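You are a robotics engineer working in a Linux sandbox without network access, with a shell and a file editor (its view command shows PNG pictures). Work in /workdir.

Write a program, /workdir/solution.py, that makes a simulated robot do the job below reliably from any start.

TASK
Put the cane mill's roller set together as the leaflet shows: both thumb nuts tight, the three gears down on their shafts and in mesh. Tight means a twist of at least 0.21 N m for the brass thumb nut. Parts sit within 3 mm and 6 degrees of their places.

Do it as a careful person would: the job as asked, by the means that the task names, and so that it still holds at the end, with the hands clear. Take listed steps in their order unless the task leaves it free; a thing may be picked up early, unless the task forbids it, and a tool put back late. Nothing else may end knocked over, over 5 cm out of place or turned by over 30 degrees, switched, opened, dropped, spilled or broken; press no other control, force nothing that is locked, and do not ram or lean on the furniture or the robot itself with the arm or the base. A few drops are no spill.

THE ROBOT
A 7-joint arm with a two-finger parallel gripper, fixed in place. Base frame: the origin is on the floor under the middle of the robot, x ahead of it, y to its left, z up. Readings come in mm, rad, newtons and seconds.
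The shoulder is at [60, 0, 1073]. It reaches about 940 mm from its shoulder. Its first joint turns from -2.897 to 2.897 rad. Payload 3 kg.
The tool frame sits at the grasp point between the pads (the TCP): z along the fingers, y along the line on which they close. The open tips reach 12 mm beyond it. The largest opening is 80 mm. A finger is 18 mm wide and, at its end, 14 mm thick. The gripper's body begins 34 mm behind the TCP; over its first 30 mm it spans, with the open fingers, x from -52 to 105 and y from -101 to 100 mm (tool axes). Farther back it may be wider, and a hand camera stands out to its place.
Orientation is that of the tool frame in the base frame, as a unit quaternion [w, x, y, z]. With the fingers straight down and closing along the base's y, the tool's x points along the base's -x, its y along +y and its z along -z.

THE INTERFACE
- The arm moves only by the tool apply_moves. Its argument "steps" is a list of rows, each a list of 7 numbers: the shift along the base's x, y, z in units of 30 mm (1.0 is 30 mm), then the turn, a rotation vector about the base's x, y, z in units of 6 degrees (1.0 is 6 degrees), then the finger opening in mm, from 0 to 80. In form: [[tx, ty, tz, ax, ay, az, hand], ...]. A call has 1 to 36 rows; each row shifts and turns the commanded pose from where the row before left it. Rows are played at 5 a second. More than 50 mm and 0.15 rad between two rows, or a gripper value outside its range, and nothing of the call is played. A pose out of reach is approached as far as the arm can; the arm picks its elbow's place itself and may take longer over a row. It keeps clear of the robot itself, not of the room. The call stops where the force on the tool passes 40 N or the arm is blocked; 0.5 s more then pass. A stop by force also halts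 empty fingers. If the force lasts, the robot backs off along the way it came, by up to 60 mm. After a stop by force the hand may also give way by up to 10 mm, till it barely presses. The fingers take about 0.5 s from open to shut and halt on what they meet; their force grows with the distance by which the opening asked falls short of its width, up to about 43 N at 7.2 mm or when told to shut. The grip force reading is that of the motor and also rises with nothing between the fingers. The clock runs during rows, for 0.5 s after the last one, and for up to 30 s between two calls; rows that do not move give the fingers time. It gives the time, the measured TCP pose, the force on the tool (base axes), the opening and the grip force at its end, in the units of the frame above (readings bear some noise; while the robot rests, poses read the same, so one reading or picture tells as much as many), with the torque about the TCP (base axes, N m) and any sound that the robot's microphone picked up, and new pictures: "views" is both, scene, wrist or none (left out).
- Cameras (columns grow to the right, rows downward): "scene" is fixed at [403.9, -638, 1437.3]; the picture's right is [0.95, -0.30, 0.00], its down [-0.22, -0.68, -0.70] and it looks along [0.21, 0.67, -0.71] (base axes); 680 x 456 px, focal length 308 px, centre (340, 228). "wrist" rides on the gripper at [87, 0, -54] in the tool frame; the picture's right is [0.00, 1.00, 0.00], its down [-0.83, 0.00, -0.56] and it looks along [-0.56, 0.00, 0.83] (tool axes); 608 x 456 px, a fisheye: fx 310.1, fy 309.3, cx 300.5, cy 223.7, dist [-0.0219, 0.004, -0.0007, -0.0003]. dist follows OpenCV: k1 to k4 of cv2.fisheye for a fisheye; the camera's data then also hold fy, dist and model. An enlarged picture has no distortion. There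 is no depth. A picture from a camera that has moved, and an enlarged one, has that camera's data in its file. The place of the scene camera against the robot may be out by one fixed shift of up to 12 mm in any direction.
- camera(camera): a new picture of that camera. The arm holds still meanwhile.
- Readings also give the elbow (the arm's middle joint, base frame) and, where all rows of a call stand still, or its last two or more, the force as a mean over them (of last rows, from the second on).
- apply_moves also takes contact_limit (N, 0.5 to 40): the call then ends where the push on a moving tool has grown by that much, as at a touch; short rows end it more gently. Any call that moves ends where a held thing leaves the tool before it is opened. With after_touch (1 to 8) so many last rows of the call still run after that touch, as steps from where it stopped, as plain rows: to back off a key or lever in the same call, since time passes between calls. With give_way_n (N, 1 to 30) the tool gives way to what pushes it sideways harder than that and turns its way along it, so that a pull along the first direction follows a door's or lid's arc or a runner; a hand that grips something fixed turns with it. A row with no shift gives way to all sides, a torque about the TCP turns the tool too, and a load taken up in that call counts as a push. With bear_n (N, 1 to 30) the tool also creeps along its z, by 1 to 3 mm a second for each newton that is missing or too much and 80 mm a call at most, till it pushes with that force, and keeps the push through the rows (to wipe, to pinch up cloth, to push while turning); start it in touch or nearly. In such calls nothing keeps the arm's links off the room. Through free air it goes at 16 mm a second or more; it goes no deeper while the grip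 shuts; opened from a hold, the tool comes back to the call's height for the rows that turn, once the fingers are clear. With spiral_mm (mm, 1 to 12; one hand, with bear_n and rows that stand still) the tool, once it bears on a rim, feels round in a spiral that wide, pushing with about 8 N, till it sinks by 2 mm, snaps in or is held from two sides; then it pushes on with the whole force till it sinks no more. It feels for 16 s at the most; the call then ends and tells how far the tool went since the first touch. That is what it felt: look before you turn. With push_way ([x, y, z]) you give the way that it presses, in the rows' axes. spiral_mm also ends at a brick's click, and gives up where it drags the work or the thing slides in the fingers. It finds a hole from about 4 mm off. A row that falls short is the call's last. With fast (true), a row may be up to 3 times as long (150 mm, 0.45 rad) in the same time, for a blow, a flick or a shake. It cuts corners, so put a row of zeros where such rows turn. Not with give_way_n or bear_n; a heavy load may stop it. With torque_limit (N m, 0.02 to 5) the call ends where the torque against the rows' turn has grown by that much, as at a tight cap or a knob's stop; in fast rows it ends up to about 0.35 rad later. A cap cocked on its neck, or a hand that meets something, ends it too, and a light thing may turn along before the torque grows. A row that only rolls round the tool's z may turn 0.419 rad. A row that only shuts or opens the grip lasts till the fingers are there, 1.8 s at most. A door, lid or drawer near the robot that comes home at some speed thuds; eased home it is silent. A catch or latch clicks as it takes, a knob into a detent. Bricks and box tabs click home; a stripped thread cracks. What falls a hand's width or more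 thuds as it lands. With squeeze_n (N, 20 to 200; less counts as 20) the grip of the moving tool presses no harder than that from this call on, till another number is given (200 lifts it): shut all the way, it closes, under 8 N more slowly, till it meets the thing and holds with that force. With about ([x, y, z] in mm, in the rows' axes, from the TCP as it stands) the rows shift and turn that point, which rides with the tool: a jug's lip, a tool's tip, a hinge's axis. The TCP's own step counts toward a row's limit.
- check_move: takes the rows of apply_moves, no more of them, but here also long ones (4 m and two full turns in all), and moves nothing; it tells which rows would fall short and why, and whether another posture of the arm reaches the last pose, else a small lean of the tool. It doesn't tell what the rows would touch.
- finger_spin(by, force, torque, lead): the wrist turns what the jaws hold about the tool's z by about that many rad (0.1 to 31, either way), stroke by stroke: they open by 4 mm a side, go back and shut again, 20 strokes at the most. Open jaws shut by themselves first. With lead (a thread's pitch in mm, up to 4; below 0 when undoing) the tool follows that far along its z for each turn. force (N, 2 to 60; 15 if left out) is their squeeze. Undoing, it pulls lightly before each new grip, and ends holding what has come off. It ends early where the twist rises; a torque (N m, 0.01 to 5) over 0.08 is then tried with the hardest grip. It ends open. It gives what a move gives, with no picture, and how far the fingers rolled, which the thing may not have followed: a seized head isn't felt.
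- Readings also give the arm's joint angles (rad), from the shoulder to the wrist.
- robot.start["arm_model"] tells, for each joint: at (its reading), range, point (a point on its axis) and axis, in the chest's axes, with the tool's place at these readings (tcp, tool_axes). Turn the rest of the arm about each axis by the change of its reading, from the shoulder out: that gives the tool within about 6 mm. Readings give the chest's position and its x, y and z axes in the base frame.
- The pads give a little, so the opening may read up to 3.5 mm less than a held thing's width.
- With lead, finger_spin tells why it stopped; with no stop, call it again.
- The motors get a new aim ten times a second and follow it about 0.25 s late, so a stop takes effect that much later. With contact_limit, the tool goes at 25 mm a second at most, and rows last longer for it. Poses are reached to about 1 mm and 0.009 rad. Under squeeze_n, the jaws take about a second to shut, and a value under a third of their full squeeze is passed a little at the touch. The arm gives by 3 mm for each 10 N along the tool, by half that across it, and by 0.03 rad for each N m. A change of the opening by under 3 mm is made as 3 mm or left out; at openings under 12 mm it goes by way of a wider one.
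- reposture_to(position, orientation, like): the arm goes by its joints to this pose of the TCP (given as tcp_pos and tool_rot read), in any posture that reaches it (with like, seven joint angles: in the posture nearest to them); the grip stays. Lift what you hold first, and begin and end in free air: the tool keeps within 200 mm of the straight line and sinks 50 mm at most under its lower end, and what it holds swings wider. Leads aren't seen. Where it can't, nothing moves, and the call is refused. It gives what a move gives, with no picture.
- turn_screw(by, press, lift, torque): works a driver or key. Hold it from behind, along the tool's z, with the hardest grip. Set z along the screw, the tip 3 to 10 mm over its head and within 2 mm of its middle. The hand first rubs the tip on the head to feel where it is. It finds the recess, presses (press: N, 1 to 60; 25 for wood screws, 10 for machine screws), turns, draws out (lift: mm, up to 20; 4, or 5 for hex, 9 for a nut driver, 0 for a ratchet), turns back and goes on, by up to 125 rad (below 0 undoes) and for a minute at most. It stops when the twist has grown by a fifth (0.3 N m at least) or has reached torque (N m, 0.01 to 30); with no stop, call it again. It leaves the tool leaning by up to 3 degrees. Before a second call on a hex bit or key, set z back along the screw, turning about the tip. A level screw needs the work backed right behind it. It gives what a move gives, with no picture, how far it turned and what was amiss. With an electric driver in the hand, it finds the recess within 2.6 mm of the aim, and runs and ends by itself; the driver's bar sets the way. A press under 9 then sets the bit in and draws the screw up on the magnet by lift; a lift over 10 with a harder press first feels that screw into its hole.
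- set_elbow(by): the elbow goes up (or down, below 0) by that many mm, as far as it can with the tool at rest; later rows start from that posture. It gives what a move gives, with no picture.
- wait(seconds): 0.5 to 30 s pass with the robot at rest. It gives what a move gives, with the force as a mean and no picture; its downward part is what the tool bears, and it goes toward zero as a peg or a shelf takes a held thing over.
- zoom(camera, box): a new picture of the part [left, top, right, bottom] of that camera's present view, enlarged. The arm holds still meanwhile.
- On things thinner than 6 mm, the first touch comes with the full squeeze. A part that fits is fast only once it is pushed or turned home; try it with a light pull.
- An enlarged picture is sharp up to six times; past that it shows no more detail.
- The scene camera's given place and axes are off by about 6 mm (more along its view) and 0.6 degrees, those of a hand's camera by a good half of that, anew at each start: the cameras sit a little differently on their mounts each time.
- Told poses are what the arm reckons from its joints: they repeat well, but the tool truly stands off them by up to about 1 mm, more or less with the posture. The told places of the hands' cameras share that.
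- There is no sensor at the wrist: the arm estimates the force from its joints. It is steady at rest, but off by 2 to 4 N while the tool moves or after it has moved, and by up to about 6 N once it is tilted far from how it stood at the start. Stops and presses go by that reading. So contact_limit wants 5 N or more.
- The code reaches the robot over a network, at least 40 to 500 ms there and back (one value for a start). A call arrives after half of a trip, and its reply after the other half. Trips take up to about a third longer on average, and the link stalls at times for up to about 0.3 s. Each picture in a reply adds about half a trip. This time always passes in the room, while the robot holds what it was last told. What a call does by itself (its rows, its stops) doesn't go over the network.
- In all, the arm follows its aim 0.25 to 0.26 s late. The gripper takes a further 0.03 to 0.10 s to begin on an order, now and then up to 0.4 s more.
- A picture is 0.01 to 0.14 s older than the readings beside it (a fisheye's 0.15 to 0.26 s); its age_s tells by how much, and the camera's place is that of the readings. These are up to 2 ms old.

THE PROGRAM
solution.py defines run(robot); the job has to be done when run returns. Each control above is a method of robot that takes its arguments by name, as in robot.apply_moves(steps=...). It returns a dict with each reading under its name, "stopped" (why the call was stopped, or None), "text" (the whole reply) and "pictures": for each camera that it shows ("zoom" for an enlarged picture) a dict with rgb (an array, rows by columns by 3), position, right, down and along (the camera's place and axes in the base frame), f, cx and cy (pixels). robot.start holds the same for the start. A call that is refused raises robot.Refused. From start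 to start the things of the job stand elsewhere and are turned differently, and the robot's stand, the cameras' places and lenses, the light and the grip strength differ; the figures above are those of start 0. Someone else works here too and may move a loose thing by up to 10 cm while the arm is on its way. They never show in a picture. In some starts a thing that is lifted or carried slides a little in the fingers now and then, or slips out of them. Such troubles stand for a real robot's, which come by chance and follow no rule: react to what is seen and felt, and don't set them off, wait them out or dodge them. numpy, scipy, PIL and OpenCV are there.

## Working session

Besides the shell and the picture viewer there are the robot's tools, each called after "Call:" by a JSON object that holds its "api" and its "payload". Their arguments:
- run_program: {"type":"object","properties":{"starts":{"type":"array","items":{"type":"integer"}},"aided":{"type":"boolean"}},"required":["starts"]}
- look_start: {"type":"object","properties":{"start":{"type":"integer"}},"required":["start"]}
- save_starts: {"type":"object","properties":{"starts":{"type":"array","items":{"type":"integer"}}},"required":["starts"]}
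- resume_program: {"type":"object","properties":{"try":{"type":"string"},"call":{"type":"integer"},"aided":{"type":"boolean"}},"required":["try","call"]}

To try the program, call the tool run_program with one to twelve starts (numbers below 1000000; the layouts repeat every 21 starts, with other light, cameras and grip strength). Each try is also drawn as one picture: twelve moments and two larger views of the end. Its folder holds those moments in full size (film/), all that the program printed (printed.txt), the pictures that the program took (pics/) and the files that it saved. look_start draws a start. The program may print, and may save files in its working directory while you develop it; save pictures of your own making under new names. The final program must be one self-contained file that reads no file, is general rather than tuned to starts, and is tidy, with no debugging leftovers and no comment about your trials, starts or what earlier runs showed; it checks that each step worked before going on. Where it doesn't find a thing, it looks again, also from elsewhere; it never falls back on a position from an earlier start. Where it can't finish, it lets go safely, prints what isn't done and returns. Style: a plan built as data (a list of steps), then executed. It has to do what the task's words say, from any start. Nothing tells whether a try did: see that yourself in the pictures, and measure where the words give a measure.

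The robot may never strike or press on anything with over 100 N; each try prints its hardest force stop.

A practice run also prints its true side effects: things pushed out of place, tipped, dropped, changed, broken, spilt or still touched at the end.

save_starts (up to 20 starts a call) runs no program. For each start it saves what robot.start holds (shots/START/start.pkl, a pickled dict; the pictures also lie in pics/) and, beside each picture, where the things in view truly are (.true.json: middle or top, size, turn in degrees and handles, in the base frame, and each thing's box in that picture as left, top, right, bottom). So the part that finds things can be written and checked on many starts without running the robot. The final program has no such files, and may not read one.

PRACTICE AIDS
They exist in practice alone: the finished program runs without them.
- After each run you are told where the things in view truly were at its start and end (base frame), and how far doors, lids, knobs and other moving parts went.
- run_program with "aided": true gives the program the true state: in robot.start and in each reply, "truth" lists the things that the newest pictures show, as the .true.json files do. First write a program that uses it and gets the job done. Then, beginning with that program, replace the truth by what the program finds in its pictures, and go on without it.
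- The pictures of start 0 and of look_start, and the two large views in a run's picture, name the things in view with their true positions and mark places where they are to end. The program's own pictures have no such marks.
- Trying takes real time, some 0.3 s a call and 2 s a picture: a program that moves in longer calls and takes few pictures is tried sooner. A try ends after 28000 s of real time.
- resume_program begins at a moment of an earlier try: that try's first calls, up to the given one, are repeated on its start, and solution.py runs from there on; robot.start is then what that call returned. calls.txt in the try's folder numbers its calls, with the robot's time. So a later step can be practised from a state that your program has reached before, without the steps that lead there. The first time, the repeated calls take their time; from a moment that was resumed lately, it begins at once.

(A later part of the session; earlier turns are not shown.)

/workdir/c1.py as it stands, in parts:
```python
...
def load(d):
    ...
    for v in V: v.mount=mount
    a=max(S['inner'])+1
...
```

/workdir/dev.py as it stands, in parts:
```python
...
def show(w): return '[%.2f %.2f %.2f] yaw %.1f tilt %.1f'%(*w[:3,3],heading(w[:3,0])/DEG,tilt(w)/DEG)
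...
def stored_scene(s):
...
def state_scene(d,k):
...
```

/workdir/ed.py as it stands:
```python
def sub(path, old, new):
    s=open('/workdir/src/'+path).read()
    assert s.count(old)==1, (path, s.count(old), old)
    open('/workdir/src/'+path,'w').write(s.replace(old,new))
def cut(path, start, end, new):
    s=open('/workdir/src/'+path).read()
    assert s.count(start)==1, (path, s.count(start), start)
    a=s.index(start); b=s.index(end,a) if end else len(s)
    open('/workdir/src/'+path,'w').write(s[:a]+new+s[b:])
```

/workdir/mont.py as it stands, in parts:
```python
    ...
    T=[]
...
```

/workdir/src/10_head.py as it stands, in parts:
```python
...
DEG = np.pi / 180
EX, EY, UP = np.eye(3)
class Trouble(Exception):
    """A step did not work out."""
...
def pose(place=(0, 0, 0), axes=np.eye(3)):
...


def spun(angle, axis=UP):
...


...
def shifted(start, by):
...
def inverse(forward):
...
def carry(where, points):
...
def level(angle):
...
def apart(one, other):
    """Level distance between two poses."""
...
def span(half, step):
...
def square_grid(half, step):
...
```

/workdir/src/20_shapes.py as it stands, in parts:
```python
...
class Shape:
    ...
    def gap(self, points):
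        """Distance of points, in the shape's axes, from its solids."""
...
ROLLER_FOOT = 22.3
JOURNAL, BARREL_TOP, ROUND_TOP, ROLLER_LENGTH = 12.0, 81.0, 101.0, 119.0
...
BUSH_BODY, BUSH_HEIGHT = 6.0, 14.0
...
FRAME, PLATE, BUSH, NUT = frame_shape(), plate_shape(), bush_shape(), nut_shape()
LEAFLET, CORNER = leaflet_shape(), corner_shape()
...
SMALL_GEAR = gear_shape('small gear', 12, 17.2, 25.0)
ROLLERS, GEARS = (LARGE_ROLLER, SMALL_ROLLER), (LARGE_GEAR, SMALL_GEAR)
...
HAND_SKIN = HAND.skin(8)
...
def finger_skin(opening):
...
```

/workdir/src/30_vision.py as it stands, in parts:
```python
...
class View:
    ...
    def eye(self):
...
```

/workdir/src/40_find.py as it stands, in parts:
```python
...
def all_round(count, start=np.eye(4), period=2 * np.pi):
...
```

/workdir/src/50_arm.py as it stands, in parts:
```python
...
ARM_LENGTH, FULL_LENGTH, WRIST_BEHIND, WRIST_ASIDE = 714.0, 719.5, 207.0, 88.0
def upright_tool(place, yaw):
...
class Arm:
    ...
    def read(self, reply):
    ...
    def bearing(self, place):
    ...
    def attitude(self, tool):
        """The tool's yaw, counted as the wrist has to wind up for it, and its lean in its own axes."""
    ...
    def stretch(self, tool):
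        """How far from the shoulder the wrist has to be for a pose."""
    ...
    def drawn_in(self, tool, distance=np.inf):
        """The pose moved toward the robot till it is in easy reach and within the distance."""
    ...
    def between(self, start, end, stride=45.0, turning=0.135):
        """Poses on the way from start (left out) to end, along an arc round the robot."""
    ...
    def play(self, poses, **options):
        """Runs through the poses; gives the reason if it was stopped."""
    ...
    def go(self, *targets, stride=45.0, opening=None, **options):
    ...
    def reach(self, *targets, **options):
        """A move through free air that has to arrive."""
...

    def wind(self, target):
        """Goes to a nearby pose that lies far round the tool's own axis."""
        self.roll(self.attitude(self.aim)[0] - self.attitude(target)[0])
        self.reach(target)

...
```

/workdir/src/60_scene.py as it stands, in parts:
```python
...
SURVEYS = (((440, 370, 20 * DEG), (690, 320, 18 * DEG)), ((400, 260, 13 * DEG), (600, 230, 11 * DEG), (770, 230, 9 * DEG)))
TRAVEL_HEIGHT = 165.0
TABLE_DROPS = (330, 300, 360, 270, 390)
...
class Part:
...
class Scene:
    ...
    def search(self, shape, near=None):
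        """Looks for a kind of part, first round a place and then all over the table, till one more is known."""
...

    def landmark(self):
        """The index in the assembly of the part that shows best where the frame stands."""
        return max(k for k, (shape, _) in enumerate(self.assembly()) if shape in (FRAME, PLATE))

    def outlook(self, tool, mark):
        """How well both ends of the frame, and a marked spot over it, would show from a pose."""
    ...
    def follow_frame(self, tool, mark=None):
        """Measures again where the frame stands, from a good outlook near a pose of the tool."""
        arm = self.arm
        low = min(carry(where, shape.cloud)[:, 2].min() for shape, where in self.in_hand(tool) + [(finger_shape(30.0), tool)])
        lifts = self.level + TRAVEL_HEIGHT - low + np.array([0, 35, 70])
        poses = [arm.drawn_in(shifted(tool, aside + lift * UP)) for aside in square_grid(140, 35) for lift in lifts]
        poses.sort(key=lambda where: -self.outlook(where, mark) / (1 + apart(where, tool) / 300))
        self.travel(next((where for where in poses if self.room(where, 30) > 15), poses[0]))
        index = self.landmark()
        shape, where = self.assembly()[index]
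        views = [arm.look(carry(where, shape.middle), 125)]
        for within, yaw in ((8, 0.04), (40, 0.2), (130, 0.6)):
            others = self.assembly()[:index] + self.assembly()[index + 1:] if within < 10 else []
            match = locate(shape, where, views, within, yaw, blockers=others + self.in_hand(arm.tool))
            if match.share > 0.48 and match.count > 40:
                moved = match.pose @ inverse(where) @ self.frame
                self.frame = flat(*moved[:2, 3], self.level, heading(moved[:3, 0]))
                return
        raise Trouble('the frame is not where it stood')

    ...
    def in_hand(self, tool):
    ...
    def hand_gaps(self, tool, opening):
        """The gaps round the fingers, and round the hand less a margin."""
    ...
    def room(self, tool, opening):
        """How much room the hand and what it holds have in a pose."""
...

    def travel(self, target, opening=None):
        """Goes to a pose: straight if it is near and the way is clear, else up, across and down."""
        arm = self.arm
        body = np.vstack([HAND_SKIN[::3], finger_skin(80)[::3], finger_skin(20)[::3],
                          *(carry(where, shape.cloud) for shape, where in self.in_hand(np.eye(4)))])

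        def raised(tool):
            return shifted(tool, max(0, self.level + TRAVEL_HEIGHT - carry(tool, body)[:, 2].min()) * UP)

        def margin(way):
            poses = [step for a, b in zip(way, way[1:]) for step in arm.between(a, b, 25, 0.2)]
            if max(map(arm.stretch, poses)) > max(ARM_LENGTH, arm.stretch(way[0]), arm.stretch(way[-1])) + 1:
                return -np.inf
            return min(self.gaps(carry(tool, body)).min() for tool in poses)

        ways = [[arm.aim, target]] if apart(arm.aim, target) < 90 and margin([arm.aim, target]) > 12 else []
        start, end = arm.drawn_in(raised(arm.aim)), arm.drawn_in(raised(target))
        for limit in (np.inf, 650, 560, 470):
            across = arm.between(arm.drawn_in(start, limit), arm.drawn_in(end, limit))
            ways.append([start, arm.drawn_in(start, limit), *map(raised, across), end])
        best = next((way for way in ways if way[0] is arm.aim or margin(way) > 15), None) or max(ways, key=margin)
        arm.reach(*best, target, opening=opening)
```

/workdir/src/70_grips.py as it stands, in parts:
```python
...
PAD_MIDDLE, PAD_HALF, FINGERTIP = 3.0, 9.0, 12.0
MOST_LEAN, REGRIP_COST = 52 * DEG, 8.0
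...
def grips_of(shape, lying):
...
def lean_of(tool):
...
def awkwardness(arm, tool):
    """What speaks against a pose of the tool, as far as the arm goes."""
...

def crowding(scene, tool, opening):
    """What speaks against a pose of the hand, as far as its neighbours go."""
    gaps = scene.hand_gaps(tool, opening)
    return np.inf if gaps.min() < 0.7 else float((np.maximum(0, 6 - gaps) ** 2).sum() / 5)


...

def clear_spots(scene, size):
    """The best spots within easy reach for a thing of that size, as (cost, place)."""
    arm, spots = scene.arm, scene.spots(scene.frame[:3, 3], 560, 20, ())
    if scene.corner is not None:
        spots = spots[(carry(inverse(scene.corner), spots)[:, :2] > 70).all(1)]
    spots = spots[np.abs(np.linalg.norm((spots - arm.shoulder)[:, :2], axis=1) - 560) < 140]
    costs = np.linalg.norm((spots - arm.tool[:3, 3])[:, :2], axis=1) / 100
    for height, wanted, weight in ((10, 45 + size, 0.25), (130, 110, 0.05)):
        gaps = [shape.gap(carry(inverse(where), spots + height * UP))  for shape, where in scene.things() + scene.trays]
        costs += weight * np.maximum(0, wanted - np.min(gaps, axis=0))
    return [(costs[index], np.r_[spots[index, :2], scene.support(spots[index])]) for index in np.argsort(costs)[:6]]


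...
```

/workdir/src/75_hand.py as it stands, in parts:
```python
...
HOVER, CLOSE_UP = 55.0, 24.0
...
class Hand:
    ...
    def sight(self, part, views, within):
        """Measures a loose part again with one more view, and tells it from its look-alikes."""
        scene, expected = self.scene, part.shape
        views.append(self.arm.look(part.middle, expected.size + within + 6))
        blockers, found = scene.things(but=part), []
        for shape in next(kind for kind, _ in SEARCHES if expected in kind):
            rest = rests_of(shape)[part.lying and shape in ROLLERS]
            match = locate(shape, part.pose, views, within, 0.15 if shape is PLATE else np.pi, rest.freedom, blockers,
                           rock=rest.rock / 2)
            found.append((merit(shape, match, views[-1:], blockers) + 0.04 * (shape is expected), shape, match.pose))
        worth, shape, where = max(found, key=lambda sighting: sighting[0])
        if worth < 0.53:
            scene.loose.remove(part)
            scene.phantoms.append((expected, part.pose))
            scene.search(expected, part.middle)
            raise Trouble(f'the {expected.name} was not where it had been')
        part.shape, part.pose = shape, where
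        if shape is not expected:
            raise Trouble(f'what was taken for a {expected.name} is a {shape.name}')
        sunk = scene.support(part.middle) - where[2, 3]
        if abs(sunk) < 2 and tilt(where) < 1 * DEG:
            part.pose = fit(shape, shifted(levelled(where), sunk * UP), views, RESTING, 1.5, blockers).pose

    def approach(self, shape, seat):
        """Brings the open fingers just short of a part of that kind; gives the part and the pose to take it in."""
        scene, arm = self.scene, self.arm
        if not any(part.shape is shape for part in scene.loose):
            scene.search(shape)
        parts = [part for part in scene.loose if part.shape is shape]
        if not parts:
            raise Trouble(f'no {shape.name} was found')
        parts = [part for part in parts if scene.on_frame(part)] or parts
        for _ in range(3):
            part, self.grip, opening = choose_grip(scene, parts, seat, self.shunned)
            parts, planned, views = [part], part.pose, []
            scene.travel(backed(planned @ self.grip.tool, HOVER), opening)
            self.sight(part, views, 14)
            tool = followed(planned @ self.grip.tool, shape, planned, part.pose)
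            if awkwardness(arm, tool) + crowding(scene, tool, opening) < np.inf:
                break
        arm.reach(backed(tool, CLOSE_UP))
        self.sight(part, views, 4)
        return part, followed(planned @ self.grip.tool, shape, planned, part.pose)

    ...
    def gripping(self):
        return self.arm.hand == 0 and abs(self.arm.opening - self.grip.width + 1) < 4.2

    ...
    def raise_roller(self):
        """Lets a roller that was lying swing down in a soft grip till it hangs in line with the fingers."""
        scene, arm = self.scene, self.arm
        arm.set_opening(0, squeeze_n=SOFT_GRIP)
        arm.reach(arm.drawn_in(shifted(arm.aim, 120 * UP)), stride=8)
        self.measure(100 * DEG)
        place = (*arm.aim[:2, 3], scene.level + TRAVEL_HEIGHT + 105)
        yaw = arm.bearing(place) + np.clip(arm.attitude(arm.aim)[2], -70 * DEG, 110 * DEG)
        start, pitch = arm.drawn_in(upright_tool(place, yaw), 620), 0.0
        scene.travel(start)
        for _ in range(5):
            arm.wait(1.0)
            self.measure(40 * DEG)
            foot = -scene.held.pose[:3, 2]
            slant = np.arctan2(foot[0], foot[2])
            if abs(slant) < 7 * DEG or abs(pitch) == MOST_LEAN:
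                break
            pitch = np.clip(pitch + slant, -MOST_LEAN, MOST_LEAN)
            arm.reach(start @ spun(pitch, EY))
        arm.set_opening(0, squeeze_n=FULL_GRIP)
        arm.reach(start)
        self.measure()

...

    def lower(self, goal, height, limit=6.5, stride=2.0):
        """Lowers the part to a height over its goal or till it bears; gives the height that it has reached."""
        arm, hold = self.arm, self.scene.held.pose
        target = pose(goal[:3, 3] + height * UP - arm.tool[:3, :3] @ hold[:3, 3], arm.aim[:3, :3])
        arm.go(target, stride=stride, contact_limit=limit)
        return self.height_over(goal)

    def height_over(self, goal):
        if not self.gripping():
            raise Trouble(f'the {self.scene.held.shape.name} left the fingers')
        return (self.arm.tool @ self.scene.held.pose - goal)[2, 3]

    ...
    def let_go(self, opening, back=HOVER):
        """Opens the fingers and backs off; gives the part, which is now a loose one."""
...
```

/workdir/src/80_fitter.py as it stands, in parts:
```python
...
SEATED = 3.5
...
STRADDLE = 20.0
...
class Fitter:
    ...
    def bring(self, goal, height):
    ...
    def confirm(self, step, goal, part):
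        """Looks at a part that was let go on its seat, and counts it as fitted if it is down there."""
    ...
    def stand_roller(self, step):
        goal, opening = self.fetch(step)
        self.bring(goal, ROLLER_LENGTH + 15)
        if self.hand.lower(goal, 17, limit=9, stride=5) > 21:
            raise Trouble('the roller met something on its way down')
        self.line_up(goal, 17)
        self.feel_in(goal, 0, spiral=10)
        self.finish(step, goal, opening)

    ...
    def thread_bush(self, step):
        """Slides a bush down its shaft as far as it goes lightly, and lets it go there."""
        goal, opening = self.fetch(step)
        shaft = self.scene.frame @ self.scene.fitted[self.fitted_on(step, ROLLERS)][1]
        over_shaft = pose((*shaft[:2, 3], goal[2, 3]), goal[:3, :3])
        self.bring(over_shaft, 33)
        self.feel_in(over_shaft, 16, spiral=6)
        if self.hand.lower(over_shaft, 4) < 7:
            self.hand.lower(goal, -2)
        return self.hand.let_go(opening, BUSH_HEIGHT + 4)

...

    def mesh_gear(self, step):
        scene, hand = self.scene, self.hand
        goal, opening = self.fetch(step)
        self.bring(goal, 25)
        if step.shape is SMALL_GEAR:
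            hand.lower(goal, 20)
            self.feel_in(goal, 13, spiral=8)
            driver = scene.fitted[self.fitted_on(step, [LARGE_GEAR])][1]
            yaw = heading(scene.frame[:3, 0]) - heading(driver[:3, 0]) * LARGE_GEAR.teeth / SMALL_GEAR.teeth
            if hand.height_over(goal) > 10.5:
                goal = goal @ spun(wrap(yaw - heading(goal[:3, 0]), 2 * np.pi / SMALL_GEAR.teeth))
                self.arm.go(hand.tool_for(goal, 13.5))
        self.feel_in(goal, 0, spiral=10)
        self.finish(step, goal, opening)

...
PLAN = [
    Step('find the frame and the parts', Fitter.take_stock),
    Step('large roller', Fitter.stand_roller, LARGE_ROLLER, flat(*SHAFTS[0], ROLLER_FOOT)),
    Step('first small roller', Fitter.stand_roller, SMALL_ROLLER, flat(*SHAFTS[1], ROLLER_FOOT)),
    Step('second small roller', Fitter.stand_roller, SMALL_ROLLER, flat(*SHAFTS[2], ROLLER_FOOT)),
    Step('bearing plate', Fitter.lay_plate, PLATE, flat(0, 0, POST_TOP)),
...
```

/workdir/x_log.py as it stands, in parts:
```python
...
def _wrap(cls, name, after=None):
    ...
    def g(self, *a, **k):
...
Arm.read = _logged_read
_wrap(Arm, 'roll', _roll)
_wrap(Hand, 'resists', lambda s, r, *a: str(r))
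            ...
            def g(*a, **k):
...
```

```bash
cd /workdir && rm -rf src_bak2 && cp -r src src_bak2 && python3 - <<'E'
from ed import *
# closing sweep
cut('70_grips.py','def crowding(','def clear_spots(','''def crowding(scene, tool, width, opening, part=None):
    """What speaks against a pose of the hand, as far as its neighbours go, with the fingers open and shut on a part."""
    gaps = scene.hand_gaps(tool, opening)
    if gaps.min() < 0.7 or scene.gaps(carry(tool, finger_skin(round(width))), but=part).min() < 0.7:
        return np.inf
    return float((np.maximum(0, 6 - gaps) ** 2).sum() / 5)


def cheapest(scene, options, part=None):
    """Of (cost, tool, width, payload) options, the easiest as (cost, payload, opening); its cost is infinite if none will do."""
    best = (np.inf, None, None)
    costs = [cost + awkwardness(scene.arm, tool) for cost, tool, _, _ in options]
    for index in np.argsort(costs):
        if costs[index] >= best[0]:
            break
        _, tool, width, payload = options[index]
        for spare, risk in ((14, 0), (7, 1.5)):
            total = costs[index] + risk + crowding(scene, tool, width, width + spare, part)
            if total < best[0]:
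                best = (total, payload, width + spare)
    return best


def grip_options(scene, part, seat, shunned):
    """The grips on a part with their costs.  Those near the shunned tool poses count as harder."""
    for grip in grips_of(part.shape, part.lying):
        tool = part.pose @ grip.tool
        if tool[2, 2] < -np.cos(MOST_LEAN):
            cost = 3 * sum(apart(tool, other) < 25 and abs(tool[:3, 1] @ other[:3, 1]) > 0.85 for other in shunned)
            if not grip.lasting:
                cost += REGRIP_COST + abs(grip.tool[2, 3] - 50) / 8 + (grip.girth - grip.width) / 2
            if part.shape is NUT and lean_of(grip.tool) > DEG:
                cost += 2 * REGRIP_COST
            if part.shape is PLATE:
                cost += min(awkwardness(scene.arm, seat @ grip.tool), REGRIP_COST)
            yield cost, tool, grip.girth, grip


def choose_grip(scene, parts, seat, shunned):
    """The easiest part to take as (part, grip, opening)."""
    choices = [(*cheapest(scene, list(grip_options(scene, part, seat, shunned)), part), part) for part in parts]
    _, grip, opening, part = min(choices, key=lambda choice: choice[0])
    if grip is None:
        raise Trouble(f'there is no way to take the {part.shape.name}')
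    return part, grip, opening


def choose_goal(scene, goals, width):
    """Of (cost, pose) goals for the part in hand, the easiest as (pose, opening); None if none will do."""
    back = inverse(scene.held.pose)
    _, goal, opening = cheapest(scene, [(cost, shifted(goal @ back, 2 * UP), width, goal) for cost, goal in goals])
    return None if goal is None else (goal, opening)


''')
sub('70_grips.py',"spots + height * UP))  for","spots + height * UP)) for")
sub('75_hand.py',"crowding(scene, tool, opening) < np.inf","crowding(scene, tool, self.grip.girth, opening, part) < np.inf")
sub('75_hand.py',"abs(self.arm.opening - self.grip.width + 1) < 4.2","-5.2 < self.arm.opening - self.grip.width < 1.6")
# stirring
sub('50_arm.py','''    def wind(self, target):''','''    def stir(self, middle, radius):
        """Runs the tool round a small level circle."""
        circle = [shifted(middle, radius * level(angle)) for angle in np.arange(9) * np.pi / 4]
        self.play(circle + [middle], contact_limit=18)

    def wind(self, target):''')
cut('75_hand.py','    def lower(self','    def height_over','''    def over(self, goal, height):
        """The pose that has the part's foot at a height over its goal, with the tool turned as it is."""
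        arm = self.arm
        return pose(goal[:3, 3] + height * UP - arm.tool[:3, :3] @ self.scene.held.pose[:3, 3], arm.aim[:3, :3])

    def lower(self, goal, height, limit=6.5, stride=2.0):
        """Lowers the part to a height over its goal or till it bears; gives the height that it has reached."""
        self.arm.go(self.over(goal, height), stride=stride, contact_limit=limit)
        return self.height_over(goal)

    def sink(self, goal, depth):
        """Lowers the part to a height over its goal, and stirs it under a light push where it catches on a rim."""
        for radius in (1.5, 2.0, 2.5):
            height = self.lower(goal, depth)
            if height < depth + 1.7:
                return
            self.arm.stir(self.over(goal, height - 1.5), radius)
        self.lower(goal, depth)

''')
cut('80_fitter.py','''        if self.hand.lower(over_shaft, 4) < 7:''','    def mesh_gear','''        self.hand.sink(over_shaft, 4)
        self.hand.sink(goal, -4.5)
        return self.hand.let_go(opening, BUSH_HEIGHT + 4)

    def press_bush(self, step):
        """Presses a bush home with the fingertips on its flange, one to each side of the shaft."""
        scene, arm = self.scene, self.arm
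        seat = scene.frame @ step.seat
        down = [part for part in scene.loose if part.shape is BUSH and np.linalg.norm((part.pose - seat)[:3, 3]) < SEATED]
        part = down[0] if down else self.thread_bush(step)
        tips = carry(pose(axes=arm.aim[:3, :3]), (-np.clip(100 * arm.aim[2, 0], -PAD_HALF, PAD_HALF), 0, FINGERTIP))
        home = pose(seat[:3, 3] + BUSH_HEIGHT * UP - tips, arm.aim[:3, :3])
        arm.reach(shifted(home, max(part.pose[2, 3] - seat[2, 3] + 4, 10) * UP), opening=STRADDLE, stride=10)
        for push in (12, 22, 28, 33):
            arm.go(shifted(home, -13 * UP), stride=1.5, contact_limit=push)
            height = (arm.tool - home)[2, 3]
            if height < 2.8:
                break
            arm.stir(shifted(home, (height - 2.5) * UP), 2.0)
        part.pose = shifted(seat, (height - 1) * UP)
        arm.reach(shifted(home, HOVER * UP), stride=15)
        if height > SEATED + 1:
            raise Trouble('the bush does not go home')
        self.confirm(step, seat, part)

''')
# low carry
cut('60_scene.py','    def travel(self',None,'''    def travel(self, target, opening=None):
        """Goes to a pose: straight if it is near and the way is clear, else up, across and down.

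        A part is carried no higher than it has to be, so that it comes to no harm if it slips out.
        """
        arm = self.arm
        body = np.vstack([HAND_SKIN[::3], finger_skin(80)[::3], finger_skin(20)[::3],
                          *(carry(where, shape.cloud) for shape, where in self.in_hand(np.eye(4)))])

        def lift_for(tool):
            points = carry(tool, body)
            most = max(0, self.level + TRAVEL_HEIGHT - points[:, 2].min())
            lifts = np.arange(0, most, 15) if self.held else ()
            return next((lift for lift in lifts if self.gaps(points + lift * UP).min() > CLEARANCE), most)

        def crossing(start, end):
            across = [start, *arm.between(start, end)]
            if self.held:
                across = [pose((*tool[:2, 3], min(start[2, 3], end[2, 3])), tool[:3, :3]) for tool in across]
            lifts = [lift_for(tool) for tool in across]
            return [shifted(tool, max(lifts[max(k - 1, 0):k + 2]) * UP) for k, tool in enumerate(across)]

        def margin(way):
            poses = [step for a, b in zip(way, way[1:]) for step in arm.between(a, b, 25, 0.2)]
            if max(map(arm.stretch, poses)) > max(ARM_LENGTH, arm.stretch(way[0]), arm.stretch(way[-1])) + 1:
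                return -np.inf
            return min(self.gaps(carry(tool, body)).min() for tool in poses)

        ways = [(np.inf, [])] if apart(arm.aim, target) < 90 and margin([arm.aim, target]) > 12 else []
        start, end = (arm.drawn_in(shifted(tool, lift_for(tool) * UP)) for tool in (arm.aim, target))
        for limit in (np.inf, 650, 560, 470):
            if not ways or ways[-1][0] <= 15:
                way = [start, *crossing(arm.drawn_in(start, limit), arm.drawn_in(end, limit)), end]
                ways.append((margin(way), way))
        arm.reach(*max(ways, key=lambda option: option[0])[1], target, opening=opening)
''')
sub('60_scene.py','TRAVEL_HEIGHT = 165.0','TRAVEL_HEIGHT, CLEARANCE = 165.0, 30.0')
sub('60_scene.py','''lifts = self.level + TRAVEL_HEIGHT - low + np.array([0, 35, 70])
        poses = [arm.drawn_in(shifted(tool, aside + lift * UP)) for aside in square_grid(140, 35) for lift in lifts]
        poses.sort(key=lambda where: -self.outlook(where, mark) / (1 + apart(where, tool) / 300))
        self.travel(next((where for where in poses if self.room(where, 30) > 15), poses[0]))''','''lifts = self.level + TRAVEL_HEIGHT - low + np.array([-105, -70, -35, 0, 35, 70])
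        poses = [arm.drawn_in(shifted(tool, aside + lift * UP)) for aside in square_grid(140, 35) for lift in lifts]
        poses.sort(key=lambda where: -self.outlook(where, mark) / (1 + apart(where, tool) / 300))
        self.travel(next((where for where in poses if self.room(where, 30) > 20), poses[0]))''')
sub('80_fitter.py','''        self.bring(goal, ROLLER_LENGTH + 15)
''','''        alone = not self.scene.fitted
        self.bring(goal, 45 if alone else ROLLER_LENGTH + 15)
''')
sub('75_hand.py','''        place = (*arm.aim[:2, 3], scene.level + TRAVEL_HEIGHT + 105)
        yaw = arm.bearing(place) + np.clip(arm.attitude(arm.aim)[2], -70 * DEG, 110 * DEG)
        start, pitch = arm.drawn_in(upright_tool(place, yaw), 620), 0.0
''','''        yaw = arm.bearing(arm.aim[:3, 3]) + np.clip(arm.attitude(arm.aim)[2], -70 * DEG, 110 * DEG)
        for height in (150, 180, 210, 240, 270):
            start, pitch = arm.drawn_in(upright_tool((*arm.aim[:2, 3], scene.level + height), yaw), 620), 0.0
            if all(scene.room(start @ spun(angle, EY), 20) > CLEARANCE for angle in span(MOST_LEAN, MOST_LEAN / 3)):
                break
''')
E
sed -n 1,53p dev.py; cat c14.py | head -60
```

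```text
"dev helpers: load the library, draw overlays"
import glob,pickle,sys,os
src=''.join(open(f).read() for f in sorted(glob.glob('/workdir/src/[1-8]*.py')))
exec(compile(src,'lib','exec'))
from mont import mont
np.set_printoptions(precision=2,suppress=True,linewidth=170)
def oldview(l,mount):
    p=l['pic']; A=np.array([p['right'],p['down'],p['along']]).T; R=turn(turn_of(A@HAND_CAMERA[:3,:3].T))
    t=pose((np.array(p['position'])-R@HAND_CAMERA[:3,3]+l['p'])/2,R)
    v=View(p,np.zeros(6) if mount is None else mount,t,l.get('opening',80)); v.name=l['name']; return v
def overlay(v,items,gain=True):
    im=(np.sqrt(v.rgb[:,:,::-1]/255.)*255).astype(np.uint8).copy()
    for k,(s,w) in enumerate(items):
        P,T=s.edges(w,v.eye); P=P[v.shows(P)]
        for u in v.project(P): cv2.circle(im,(int(u[0]*8),int(u[1]*8)),11,[(0,0,255),(255,0,0),(0,255,255),(255,0,255)][k%4],-1,cv2.LINE_AA,3)
    return im
def show(w): return '[%.2f %.2f %.2f] yaw %.1f tilt %.1f'%(*w[:3,3],heading(w[:3,0])/DEG,tilt(w)/DEG)
SHAPES={s.name:s for s in globals().values() if isinstance(s,Shape)}
def loadlog(d):
    out=[]
    for i,l in enumerate(pickle.load(open(d+'/log.pkl','rb'))):
        c=l['tool']@HAND_CAMERA
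        v=View(dict(rgb=cv2.imdecode(l['jpg'],1),f=l['f'],cx=l['c'][0],cy=l['c'][1],position=c[:3,3]),l['mount'],l['tool'],l['opening'])
        v.l=l; v.name=str(i); out.append(v)
    return out
def oldsurvey(s):
    L=pickle.load(open('/workdir/runs/%s_start%d/log.pkl'%('008' if s<10 else '009',s),'rb'))
    T={}
    for l in L:
        for t in l['truth'] or []: T[(t['name'],tuple(np.round(np.array(t['centre'])/8)))]=t
    return [oldview(l,None) for l in L if l['name'][0]=='z'],list(T.values())
ALL=[s for s in range(20) if s!=12]
def survey(s):
    d='/workdir/runs/%s_start%d'%('019' if s in (1,8) or s>=10 else '018',s)
    V=loadlog(d); S=pickle.load(open(d+'/survey.pkl','rb')); mount=S['mount'].copy()
    for v in V: v.mount=mount
    if '018' in d:
        c='/workdir/runs/018_start%d/recal.pkl'%s
        if not os.path.exists(c):
            cal=[v for v in V if v.l['opening']<60]; fing=cal[1:8:2][:4]; near=[v for v in cal if v not in fing]
            for v in fing: v.hand=[]
            mount[:]=0; m=fit_mount(S['frame'],near,fing); print(s,show(m.pose),m.share); pickle.dump((mount,levelled(m.pose)),open(c,'wb'))
        mount[:],S['frame']=pickle.load(open(c,'rb'))
    T={}
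    for t in S['truth']:
        if not any(n==t['name'] and np.linalg.norm(np.subtract(t['centre'],x['centre']))<8 for (n,_),x in T.items()): T[(t['name'],len(T))]=t
    S['truth']=list(T.values()); S['inner']=[V[i] for i in S['inner']]; S['outer']=[V[i] for i in S['outer']]; S['all']=V; S['mount']=mount
    return S
def fake_scene(S):
    arm=Arm.__new__(Arm); arm.shoulder=S['shoulder']; arm.mount=S['mount']; sc=Scene(arm); sc.frame=S['frame']; sc.level=sc.frame[2,3]; sc.corner=S['corner']; sc.wall=S['wall']; return sc
def stored_scene(s):
    D=pickle.load(open('/workdir/sc/%d.pkl'%s,'rb')); sc=fake_scene(dict(D,mount=np.zeros(6))); sc.leaflet=D['leaflet']
    sc.loose=[Part(SHAPES[n],w) for n,w in D['loose']]; sc.trays=[([t for t in TRAYS if t.name==n][0],w) for n,w in D['trays']]; return sc
from dev import *
import time
SEATS=[(LARGE_ROLLER,flat(*SHAFTS[0],ROLLER_FOOT))]+[(SMALL_ROLLER,flat(*s,ROLLER_FOOT)) for s in SHAFTS[1:]]+[(PLATE,flat(0,0,POST_TOP))]+[(NUT,flat(*s,POST_TOP+6)) for s in POSTS]+[(BUSH,flat(*s,POST_TOP)) for s in SHAFTS]+[(g,flat(*s,123.3)) for g,s in zip((LARGE_GEAR,SMALL_GEAR,SMALL_GEAR),SHAFTS)]
for s in map(int,sys.argv[1:]):
    sc=stored_scene(s); arm=sc.arm; t0=time.time(); out=[]
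    for sh,seat in SEATS:
        P=[p for p in sc.loose if p.shape is sh]; nm=sh.name[0]+sh.name.split()[-1][0]
        try: p,g,op=choose_grip(sc,P,sc.frame@seat,[])
        except Exception as e: out.append(nm+' NOGRIP'); sc.fitted.append((sh,seat)); continue
        t=p.pose@g.tool; room=np.sort(sc.hand_gaps(t,op)); txt=''
        if lean_of(t)>9*DEG or p.lying or op-g.girth<10 or arm.stretch(t)>712: txt+='%s lean%d tw%d d%d sp%d r%.1f%s'%('L' if p.lying else '',lean_of(t)/DEG,arm.attitude(t)[2]/DEG,arm.stretch(t),op-g.girth,room[0],'' if g.lasting else ' h%d g%d'%(g.tool[2,3],g.girth-g.width))
        sc.loose.remove(p); arm.tool=t
        if not g.lasting:
            sc.held=Part(sh,centred(sh,inverse(g.tool))); r=choose_goal(sc,bench_goals(sc,True),g.width); txt+=' bench %s'%(r and (round(arm.distance(r[0][:3,3])),round(lean_of(r[0]@g.tool)/DEG)),)
        sc.held=Part(sh,inverse(g.tool if sh not in ROLLERS else grip_at((0,0,94),0)))
        n=1 if sh is PLATE else 4 if sh in GEARS else 36
        r=choose_goal(sc,[(0,sc.frame@seat@w) for w in all_round(n)],HANDLES[sh][0])
        if r is None: txt+=' NOGOAL bench %s'%(choose_goal(sc,bench_goals(sc,False),g.width) is not None)
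        else:
            t=r[0]@inverse(sc.held.pose); room=np.sort(sc.hand_gaps(t,r[1]))
            if arm.stretch(t)>712 or room[0]<1.2: txt+=' >sp%d d%d r%.1f'%(r[1]-HANDLES[sh][0],arm.stretch(t),room[0])
        if txt: out.append(nm+' '+txt)
        sc.held=None; sc.fitted.append((sh,seat))
    print(s,' | '.join(out),'(%.0fs)'%(time.time()-t0),flush=True)
```

```bash
cd /workdir && export OMP_NUM_THREADS=1 OPENBLAS_NUM_THREADS=1 && cat > c22.py <<'E'
from dev import *
import time
for s in sys.argv[1:]:
  d='runs/035_start'+s; n=len(pickle.load(open(d+'/states.pkl','rb')))
  for k in (0,1,2,3,4,6,9):
    if k>=n: continue
    sc=state_scene(d,k); arm=sc.arm; step=PLAN[k+1]; seat=sc.frame@step.seat
    try: p,g,op=choose_grip(sc,[p for p in sc.loose if p.shape is step.shape],seat,[])
    except Trouble as e: print(s,k,e); continue
    if p.lying: continue
    sc.loose.remove(p); sc.held=Part(p.shape,inverse(g.tool)); arm.aim=arm.tool=shifted(p.pose@g.tool,30*UP)
    out=[]
    def reach(*T,**kw):
        P=[arm.aim]
        for t in T:
            if not np.allclose(P[-1],t): P+=arm.between(P[-1],t,20)
        low=[carry(t@sc.held.pose,sc.held.shape.cloud)[:,2].min()-sc.level for t in P]
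        out.append('%s room %.0f'%(' '.join('%d'%x for x in low[::3]+low[-1:]),min(sc.room(t,30) for t in P[1:]))); arm.aim=arm.tool=T[-1]
    arm.reach=reach
    def look(*a): raise StopIteration
    arm.look=look
    r=choose_goal(sc,[(0,seat@w) for w in all_round(1 if step.shape is PLATE else 36)],g.width)
    if not r: print(s,k,'nogoal'); continue
    tool=r[0]@inverse(sc.held.pose); t0=time.process_time()
    mark = carry(sc.frame, (*step.seat[:2, 3], ROLLER_FOOT + ROLLER_LENGTH)) if step.shape in (BUSH,*GEARS) else None
    try: sc.follow_frame(tool,mark)
    except StopIteration: pass
    t1=time.process_time(); ol=sc.outlook(arm.aim,mark)*1000
    sc.travel(shifted(tool,(45 if k==0 else 134 if k<3 else 35)*UP))
    print(s,step.name[:14],' || '.join(out),'outlook %.1f cpu %.1f %.1f'%(ol,t1-t0,time.process_time()-t1))
E
python3 c22.py 67 70 82 | cut -c1-220; (python3 c14.py 0 1 2 3 4 5 6 7 8 9 > o1.txt & python3 c14.py 10 11 13 14 15 16 17 18 19 > o2.txt; wait); cat o1.txt o2.txt | cut -c1-330
```

```text
67 large roller 30 40 78 132 150 150 130 130 room 31 || 130 98 67 67 room 27 outlook 3.7 cpu 0.9 0.0
67 first small ro 33 48 48 48 48 68 108 143 159 164 165 165 153 130 130 room 25 || 130 160 160 165 165 156 room 31 outlook 0.9 cpu 1.1 0.1
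67 3 nogoal
67 first thumb nu 33 89 138 153 157 164 165 165 200 235 room 6 || 235 182 165 165 165 149 room 25 outlook 2.0 cpu 0.8 0.1
67 bush of the la 34 49 49 49 94 139 164 165 165 217 235 room 31 || 235 182 165 165 143 143 room 6 outlook 0.3 cpu 0.8 0.1
67 large gear 33 48 48 68 98 138 164 165 165 217 235 room 25 || 235 196 158 158 room 23 outlook 2.1 cpu 0.8 0.0
70 large roller 31 53 91 136 136 136 130 room 34 || 130 92 67 room 34 outlook 4.0 cpu 0.8 0.0
70 first small ro 28 58 58 58 58 58 58 63 88 133 148 159 164 165 165 130 130 room 25 || 130 149 156 room 20 outlook 4.1 cpu 1.0 0.0
70 second small r 33 48 48 48 48 63 108 143 157 164 165 165 200 room 25 || 200 156 165 165 156 156 room 25 outlook 3.3 cpu 0.9 0.1
70 bearing plate 44 59 74 119 134 164 165 182 235 235 room 24 || 235 182 165 165 165 143 room 3 outlook 0.2 cpu 1.0 0.1
70 first thumb nu 31 46 46 46 46 68 96 117 151 164 165 165 165 165 165 217 235 room 25 || 235 183 149 room 25 outlook 3.4 cpu 0.8 0.0
70 bush of the la 34 89 124 147 154 154 186 235 235 room 33 || 235 182 165 165 143 143 room 6 outlook 1.0 cpu 0.7 0.1
70 large gear 33 48 63 100 138 153 164 165 217 235 room 28 || 235 188 158 room 22 outlook 1.8 cpu 0.8 0.0
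82 large roller 29 59 64 89 119 130 room 34 || 130 82 67 room 34 outlook 3.4 cpu 0.8 0.0
82 first small ro 33 48 48 48 63 108 138 147 164 165 165 155 130 room 25 || 130 156 156 room 29 outlook 3.8 cpu 0.9 0.0
82 bearing plate 40 56 56 56 57 77 110 133 143 149 200 235 room 37 || 235 182 165 165 165 143 room 3 outlook 0.2 cpu 0.9 0.1
82 first thumb nu 30 45 45 45 45 45 75 120 145 160 165 165 165 182 235 235 room 25 || 235 183 149 room 24 outlook 3.4 cpu 0.8 0.0
82 bush of the la 33 48 93 123 164 165 165 165 200 235 room 25 || 235 182 165 143 room 6 outlook 4.6 cpu 0.8 0.1
0 sr L lean31 tw33 d718 sp14 r4.3 h24 g5 bench (604, 30) | bb  >sp14 d544 r0.0 | bb  >sp14 d504 r0.0 | bb  >sp14 d576 r0.0 (15s)
1 lr L lean3 tw109 d562 sp14 r5.0 | bb  >sp14 d524 r0.0 | bb  >sp14 d545 r0.0 | bb  >sp14 d477 r0.0 (15s)
2 sr  lean15 tw19 d705 sp14 r4.0 | bb  >sp14 d544 r0.0 | bb  >sp14 d510 r0.0 | bb  >sp14 d582 r0.0 (17s)
3 lr L lean2 tw73 d397 sp14 r5.0 | sr L lean22 tw51 d705 sp14 r3.2 h36 g0 bench (465, 23) | bb  >sp14 d575 r0.0 | bb  >sp14 d620 r0.0 | bb  >sp14 d599 r0.0 (17s)
4 sr  lean34 tw10 d708 sp14 r4.0 | sr L lean14 tw44 d713 sp14 r5.2 h49 g0 bench (505, 14) | bp  NOGOAL bench True | tn  lean0 tw-39 d616 sp7 r3.0 | bb  >sp14 d620 r0.0 | bb  >sp14 d670 r0.0 | bb  >sp14 d632 r0.0 (14s)
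5 tn  lean20 tw27 d705 sp14 r2.9 | tn  lean35 tw179 d705 sp14 r2.6 | bb  >sp14 d617 r0.0 | bb  >sp14 d664 r0.0 | bb  >sp14 d597 r0.0 (14s)
6 sr  lean14 tw16 d700 sp14 r4.0 | bb  >sp14 d537 r0.0 | bb  >sp14 d575 r0.0 | bb  >sp14 d573 r0.0 (15s)
7 bb  >sp14 d562 r0.0 | bb  >sp14 d513 r0.0 | bb  >sp14 d552 r0.0 (13s)
8 sr  lean24 tw7 d708 sp14 r4.0 | bb  >sp14 d481 r0.0 | bb  >sp14 d472 r0.0 | bb  >sp14 d531 r0.0 (14s)
9 sr  lean20 tw18 d707 sp14 r4.0 | sr NOGRIP | tn  lean10 tw17 d700 sp14 r4.1 | bb  >sp14 d518 r0.0 | bb  >sp14 d554 r0.0 | bb  >sp14 d482 r0.0 | sg  lean10 tw70 d426 sp14 r1.5 (17s)
10 bb  >sp14 d496 r0.0 | bb  >sp14 d511 r0.0 | bb  >sp14 d545 r0.0 (14s)
11 bb  >sp14 d471 r0.0 | bb  >sp14 d431 r0.0 | bb  >sp14 d503 r0.0 | sg  lean10 tw87 d548 sp14 r1.5 (17s)
13 sr L lean3 tw-21 d532 sp14 r5.0 | bb  >sp14 d566 r0.0 | bb  >sp14 d615 r0.0 | bb  >sp14 d553 r0.0 (15s)
14 lr L lean3 tw3 d439 sp14 r5.0 | sr  lean9 tw23 d698 sp14 r4.0 | tn  lean10 tw20 d709 sp14 r2.0 | bb  >sp14 d552 r0.0 | bb  >sp14 d540 r0.0 | bb  >sp14 d601 r0.0 (15s)
15 lr L lean2 tw83 d459 sp14 r5.0 | sr L lean14 tw-44 d668 sp14 r5.0 | sr L lean19 tw42 d714 sp14 r4.2 h24 g0 bench (450, 21) | bb  >sp14 d588 r0.0 | bb  >sp14 d543 r0.0 | bb  >sp14 d568 r0.0 (16s)
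16 lr L lean1 tw77 d427 sp14 r5.0 | sr  lean29 tw22 d707 sp14 r4.0 | bp  lean4 tw-99 d712 sp14 r2.0 | tn  lean10 tw45 d712 sp14 r2.8 | bb  >sp14 d617 r0.0 | bb  >sp14 d567 r0.0 | bb  >sp14 d614 r0.0 (14s)
17 sr  lean24 tw15 d704 sp14 r4.0 | sr L lean15 tw56 d704 sp14 r5.2 h49 g0 bench (484, 14) | bp  lean16 tw-21 d709 sp14 r2.0 | tn  >sp14 d715 r4.0 | bb  >sp14 d632 r0.0 | bb  >sp14 d589 r0.0 | bb  >sp14 d659 r0.0 (15s)
18 sr  lean19 tw18 d706 sp14 r4.0 | tn  lean0 tw17 d713 sp14 r3.1 | tn  lean9 tw53 d707 sp14 r3.4 | bb  >sp14 d585 r0.0 | bb  >sp14 d616 r0.0 | bb  >sp14 d563 r0.0 (21s)
19 sr  lean14 tw17 d709 sp14 r4.0 | bb  >sp14 d601 r0.0 | bb  >sp14 d556 r0.0 | bb  >sp14 d581 r0.0 (16s)
```

```bash
cd /workdir && export OMP_NUM_THREADS=1 OPENBLAS_NUM_THREADS=1 && cat > c23.py <<'E'
from dev import *
for sc in (stored_scene(9),state_scene('runs/034_start51',0)):
  print('leaflet',show(sc.leaflet))
  for p in [p for p in sc.loose if p.shape in ROLLERS or p.shape is SMALL_GEAR]:
    O=list(grip_options(sc,p,sc.frame,[])); O=[o for o in O if awkwardness(sc.arm,o[1])<np.inf][::3]
    a=[sc.hand_gaps(o[1],o[2]+7).min()>.7 for o in O]; b=[x and crowding(sc,o[1],o[2],o[2]+7,p)<np.inf for x,o in zip(a,O)]
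    print(p.shape.name,show(p.pose),len(O),sum(a),sum(b),'leaflet gap %.0f'%LEAFLET.gap(carry(inverse(sc.leaflet),[p.middle]))[0])
E
python3 c23.py; grep -E "approach|TROUBLE|set_down" runs/034_start51/log.txt | head -8 | cut -c1-120
```

```text
leaflet [421.82 742.37 741.09] yaw -40.7 tilt 0.0
small roller [202.87 844.45 744.68] yaw 37.8 tilt 0.0 44 44 44 leaflet gap 84
large roller [154.67 635.37 743.12] yaw -40.9 tilt 0.0 208 208 208 leaflet gap 260
small gear [523.73 164.20 741.99] yaw -17.6 tilt 0.0 214 152 152 leaflet gap 446
small gear [664.61 407.31 739.88] yaw 13.5 tilt 0.0 169 0 0 leaflet gap 216
leaflet [423.49 742.97 740.92] yaw -40.6 tilt 0.0
small roller [204.38 845.05 744.04] yaw 39.5 tilt 0.0 42 42 42 leaflet gap 84
large roller [156.64 635.77 742.08] yaw -39.9 tilt 0.0 208 208 208 leaflet gap 260
small gear [524.11 164.35 743.43] yaw -17.5 tilt 0.0 215 155 155 leaflet gap 447
small gear [411.42 323.30 744.27] yaw -32.6 tilt 0.0 215 135 135 leaflet gap 332
t121 v21 approach lean0 tw19 d555 lasting True op28
t164 v29 approach lean20 tw20 d710 lasting True op28
t387 v72 approach lean14 tw76 d682 lasting False op56
t409 v74 set_down 
t415 v76 approach lean3 tw15 d417 lasting True op28
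t478 v88 approach lean1 tw35 d636 lasting True op24
t518 v95 approach lean0 tw62 d650 lasting True op44
t668 v103 approach lean0 tw58 d470 lasting True op44
```

```bash
cd /workdir && python3 - <<'E'
from ed import *
sub('70_grips.py','''    """The easiest part to take as (part, grip, opening)."""''','''    """The easiest part to take as (part, grip, opening); the grip is None if there is no way to take any."""''')
sub('70_grips.py','''    if grip is None:
        raise Trouble(f'there is no way to take the {part.shape.name}')
    return part, grip, opening''','''    return part, grip, opening''')
sub('75_hand.py','''            part, self.grip, opening = choose_grip(scene, parts, seat, self.shunned)
            parts, planned, views = [part], part.pose, []
''','''            part, grip, opening = choose_grip(scene, parts, seat, self.shunned)
            if grip is None:
                scene.doubt(part)
                raise Trouble(f'there is no way to take the {shape.name}')
            self.grip, parts, planned, views = grip, [part], part.pose, []
''')
sub('75_hand.py','''            scene.loose.remove(part)
            scene.phantoms.append((expected, part.pose))
            scene.search(expected, part.middle)
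''','''            scene.doubt(part)
''')
sub('60_scene.py','''    def landmark(self):''','''    def doubt(self, part):
        """Forgets a part that is not as it seemed, and looks for it again."""
        self.loose.remove(part)
        self.phantoms.append((part.shape, part.pose))
        self.search(part.shape, part.middle)

    def landmark(self):''')
s=open('x_log.py').read()
s=s.replace("_wrap(Arm, 'roll', _roll)","_wrap(Arm, 'roll', _roll); _wrap(Arm, 'stir', lambda s, r, m, rad: str(rad))")
open('x_log.py','w').write(s)
E
./build.sh x_dev.py x_log.py && python3 -c "import solution"
```

```text
2060 solution.py
```

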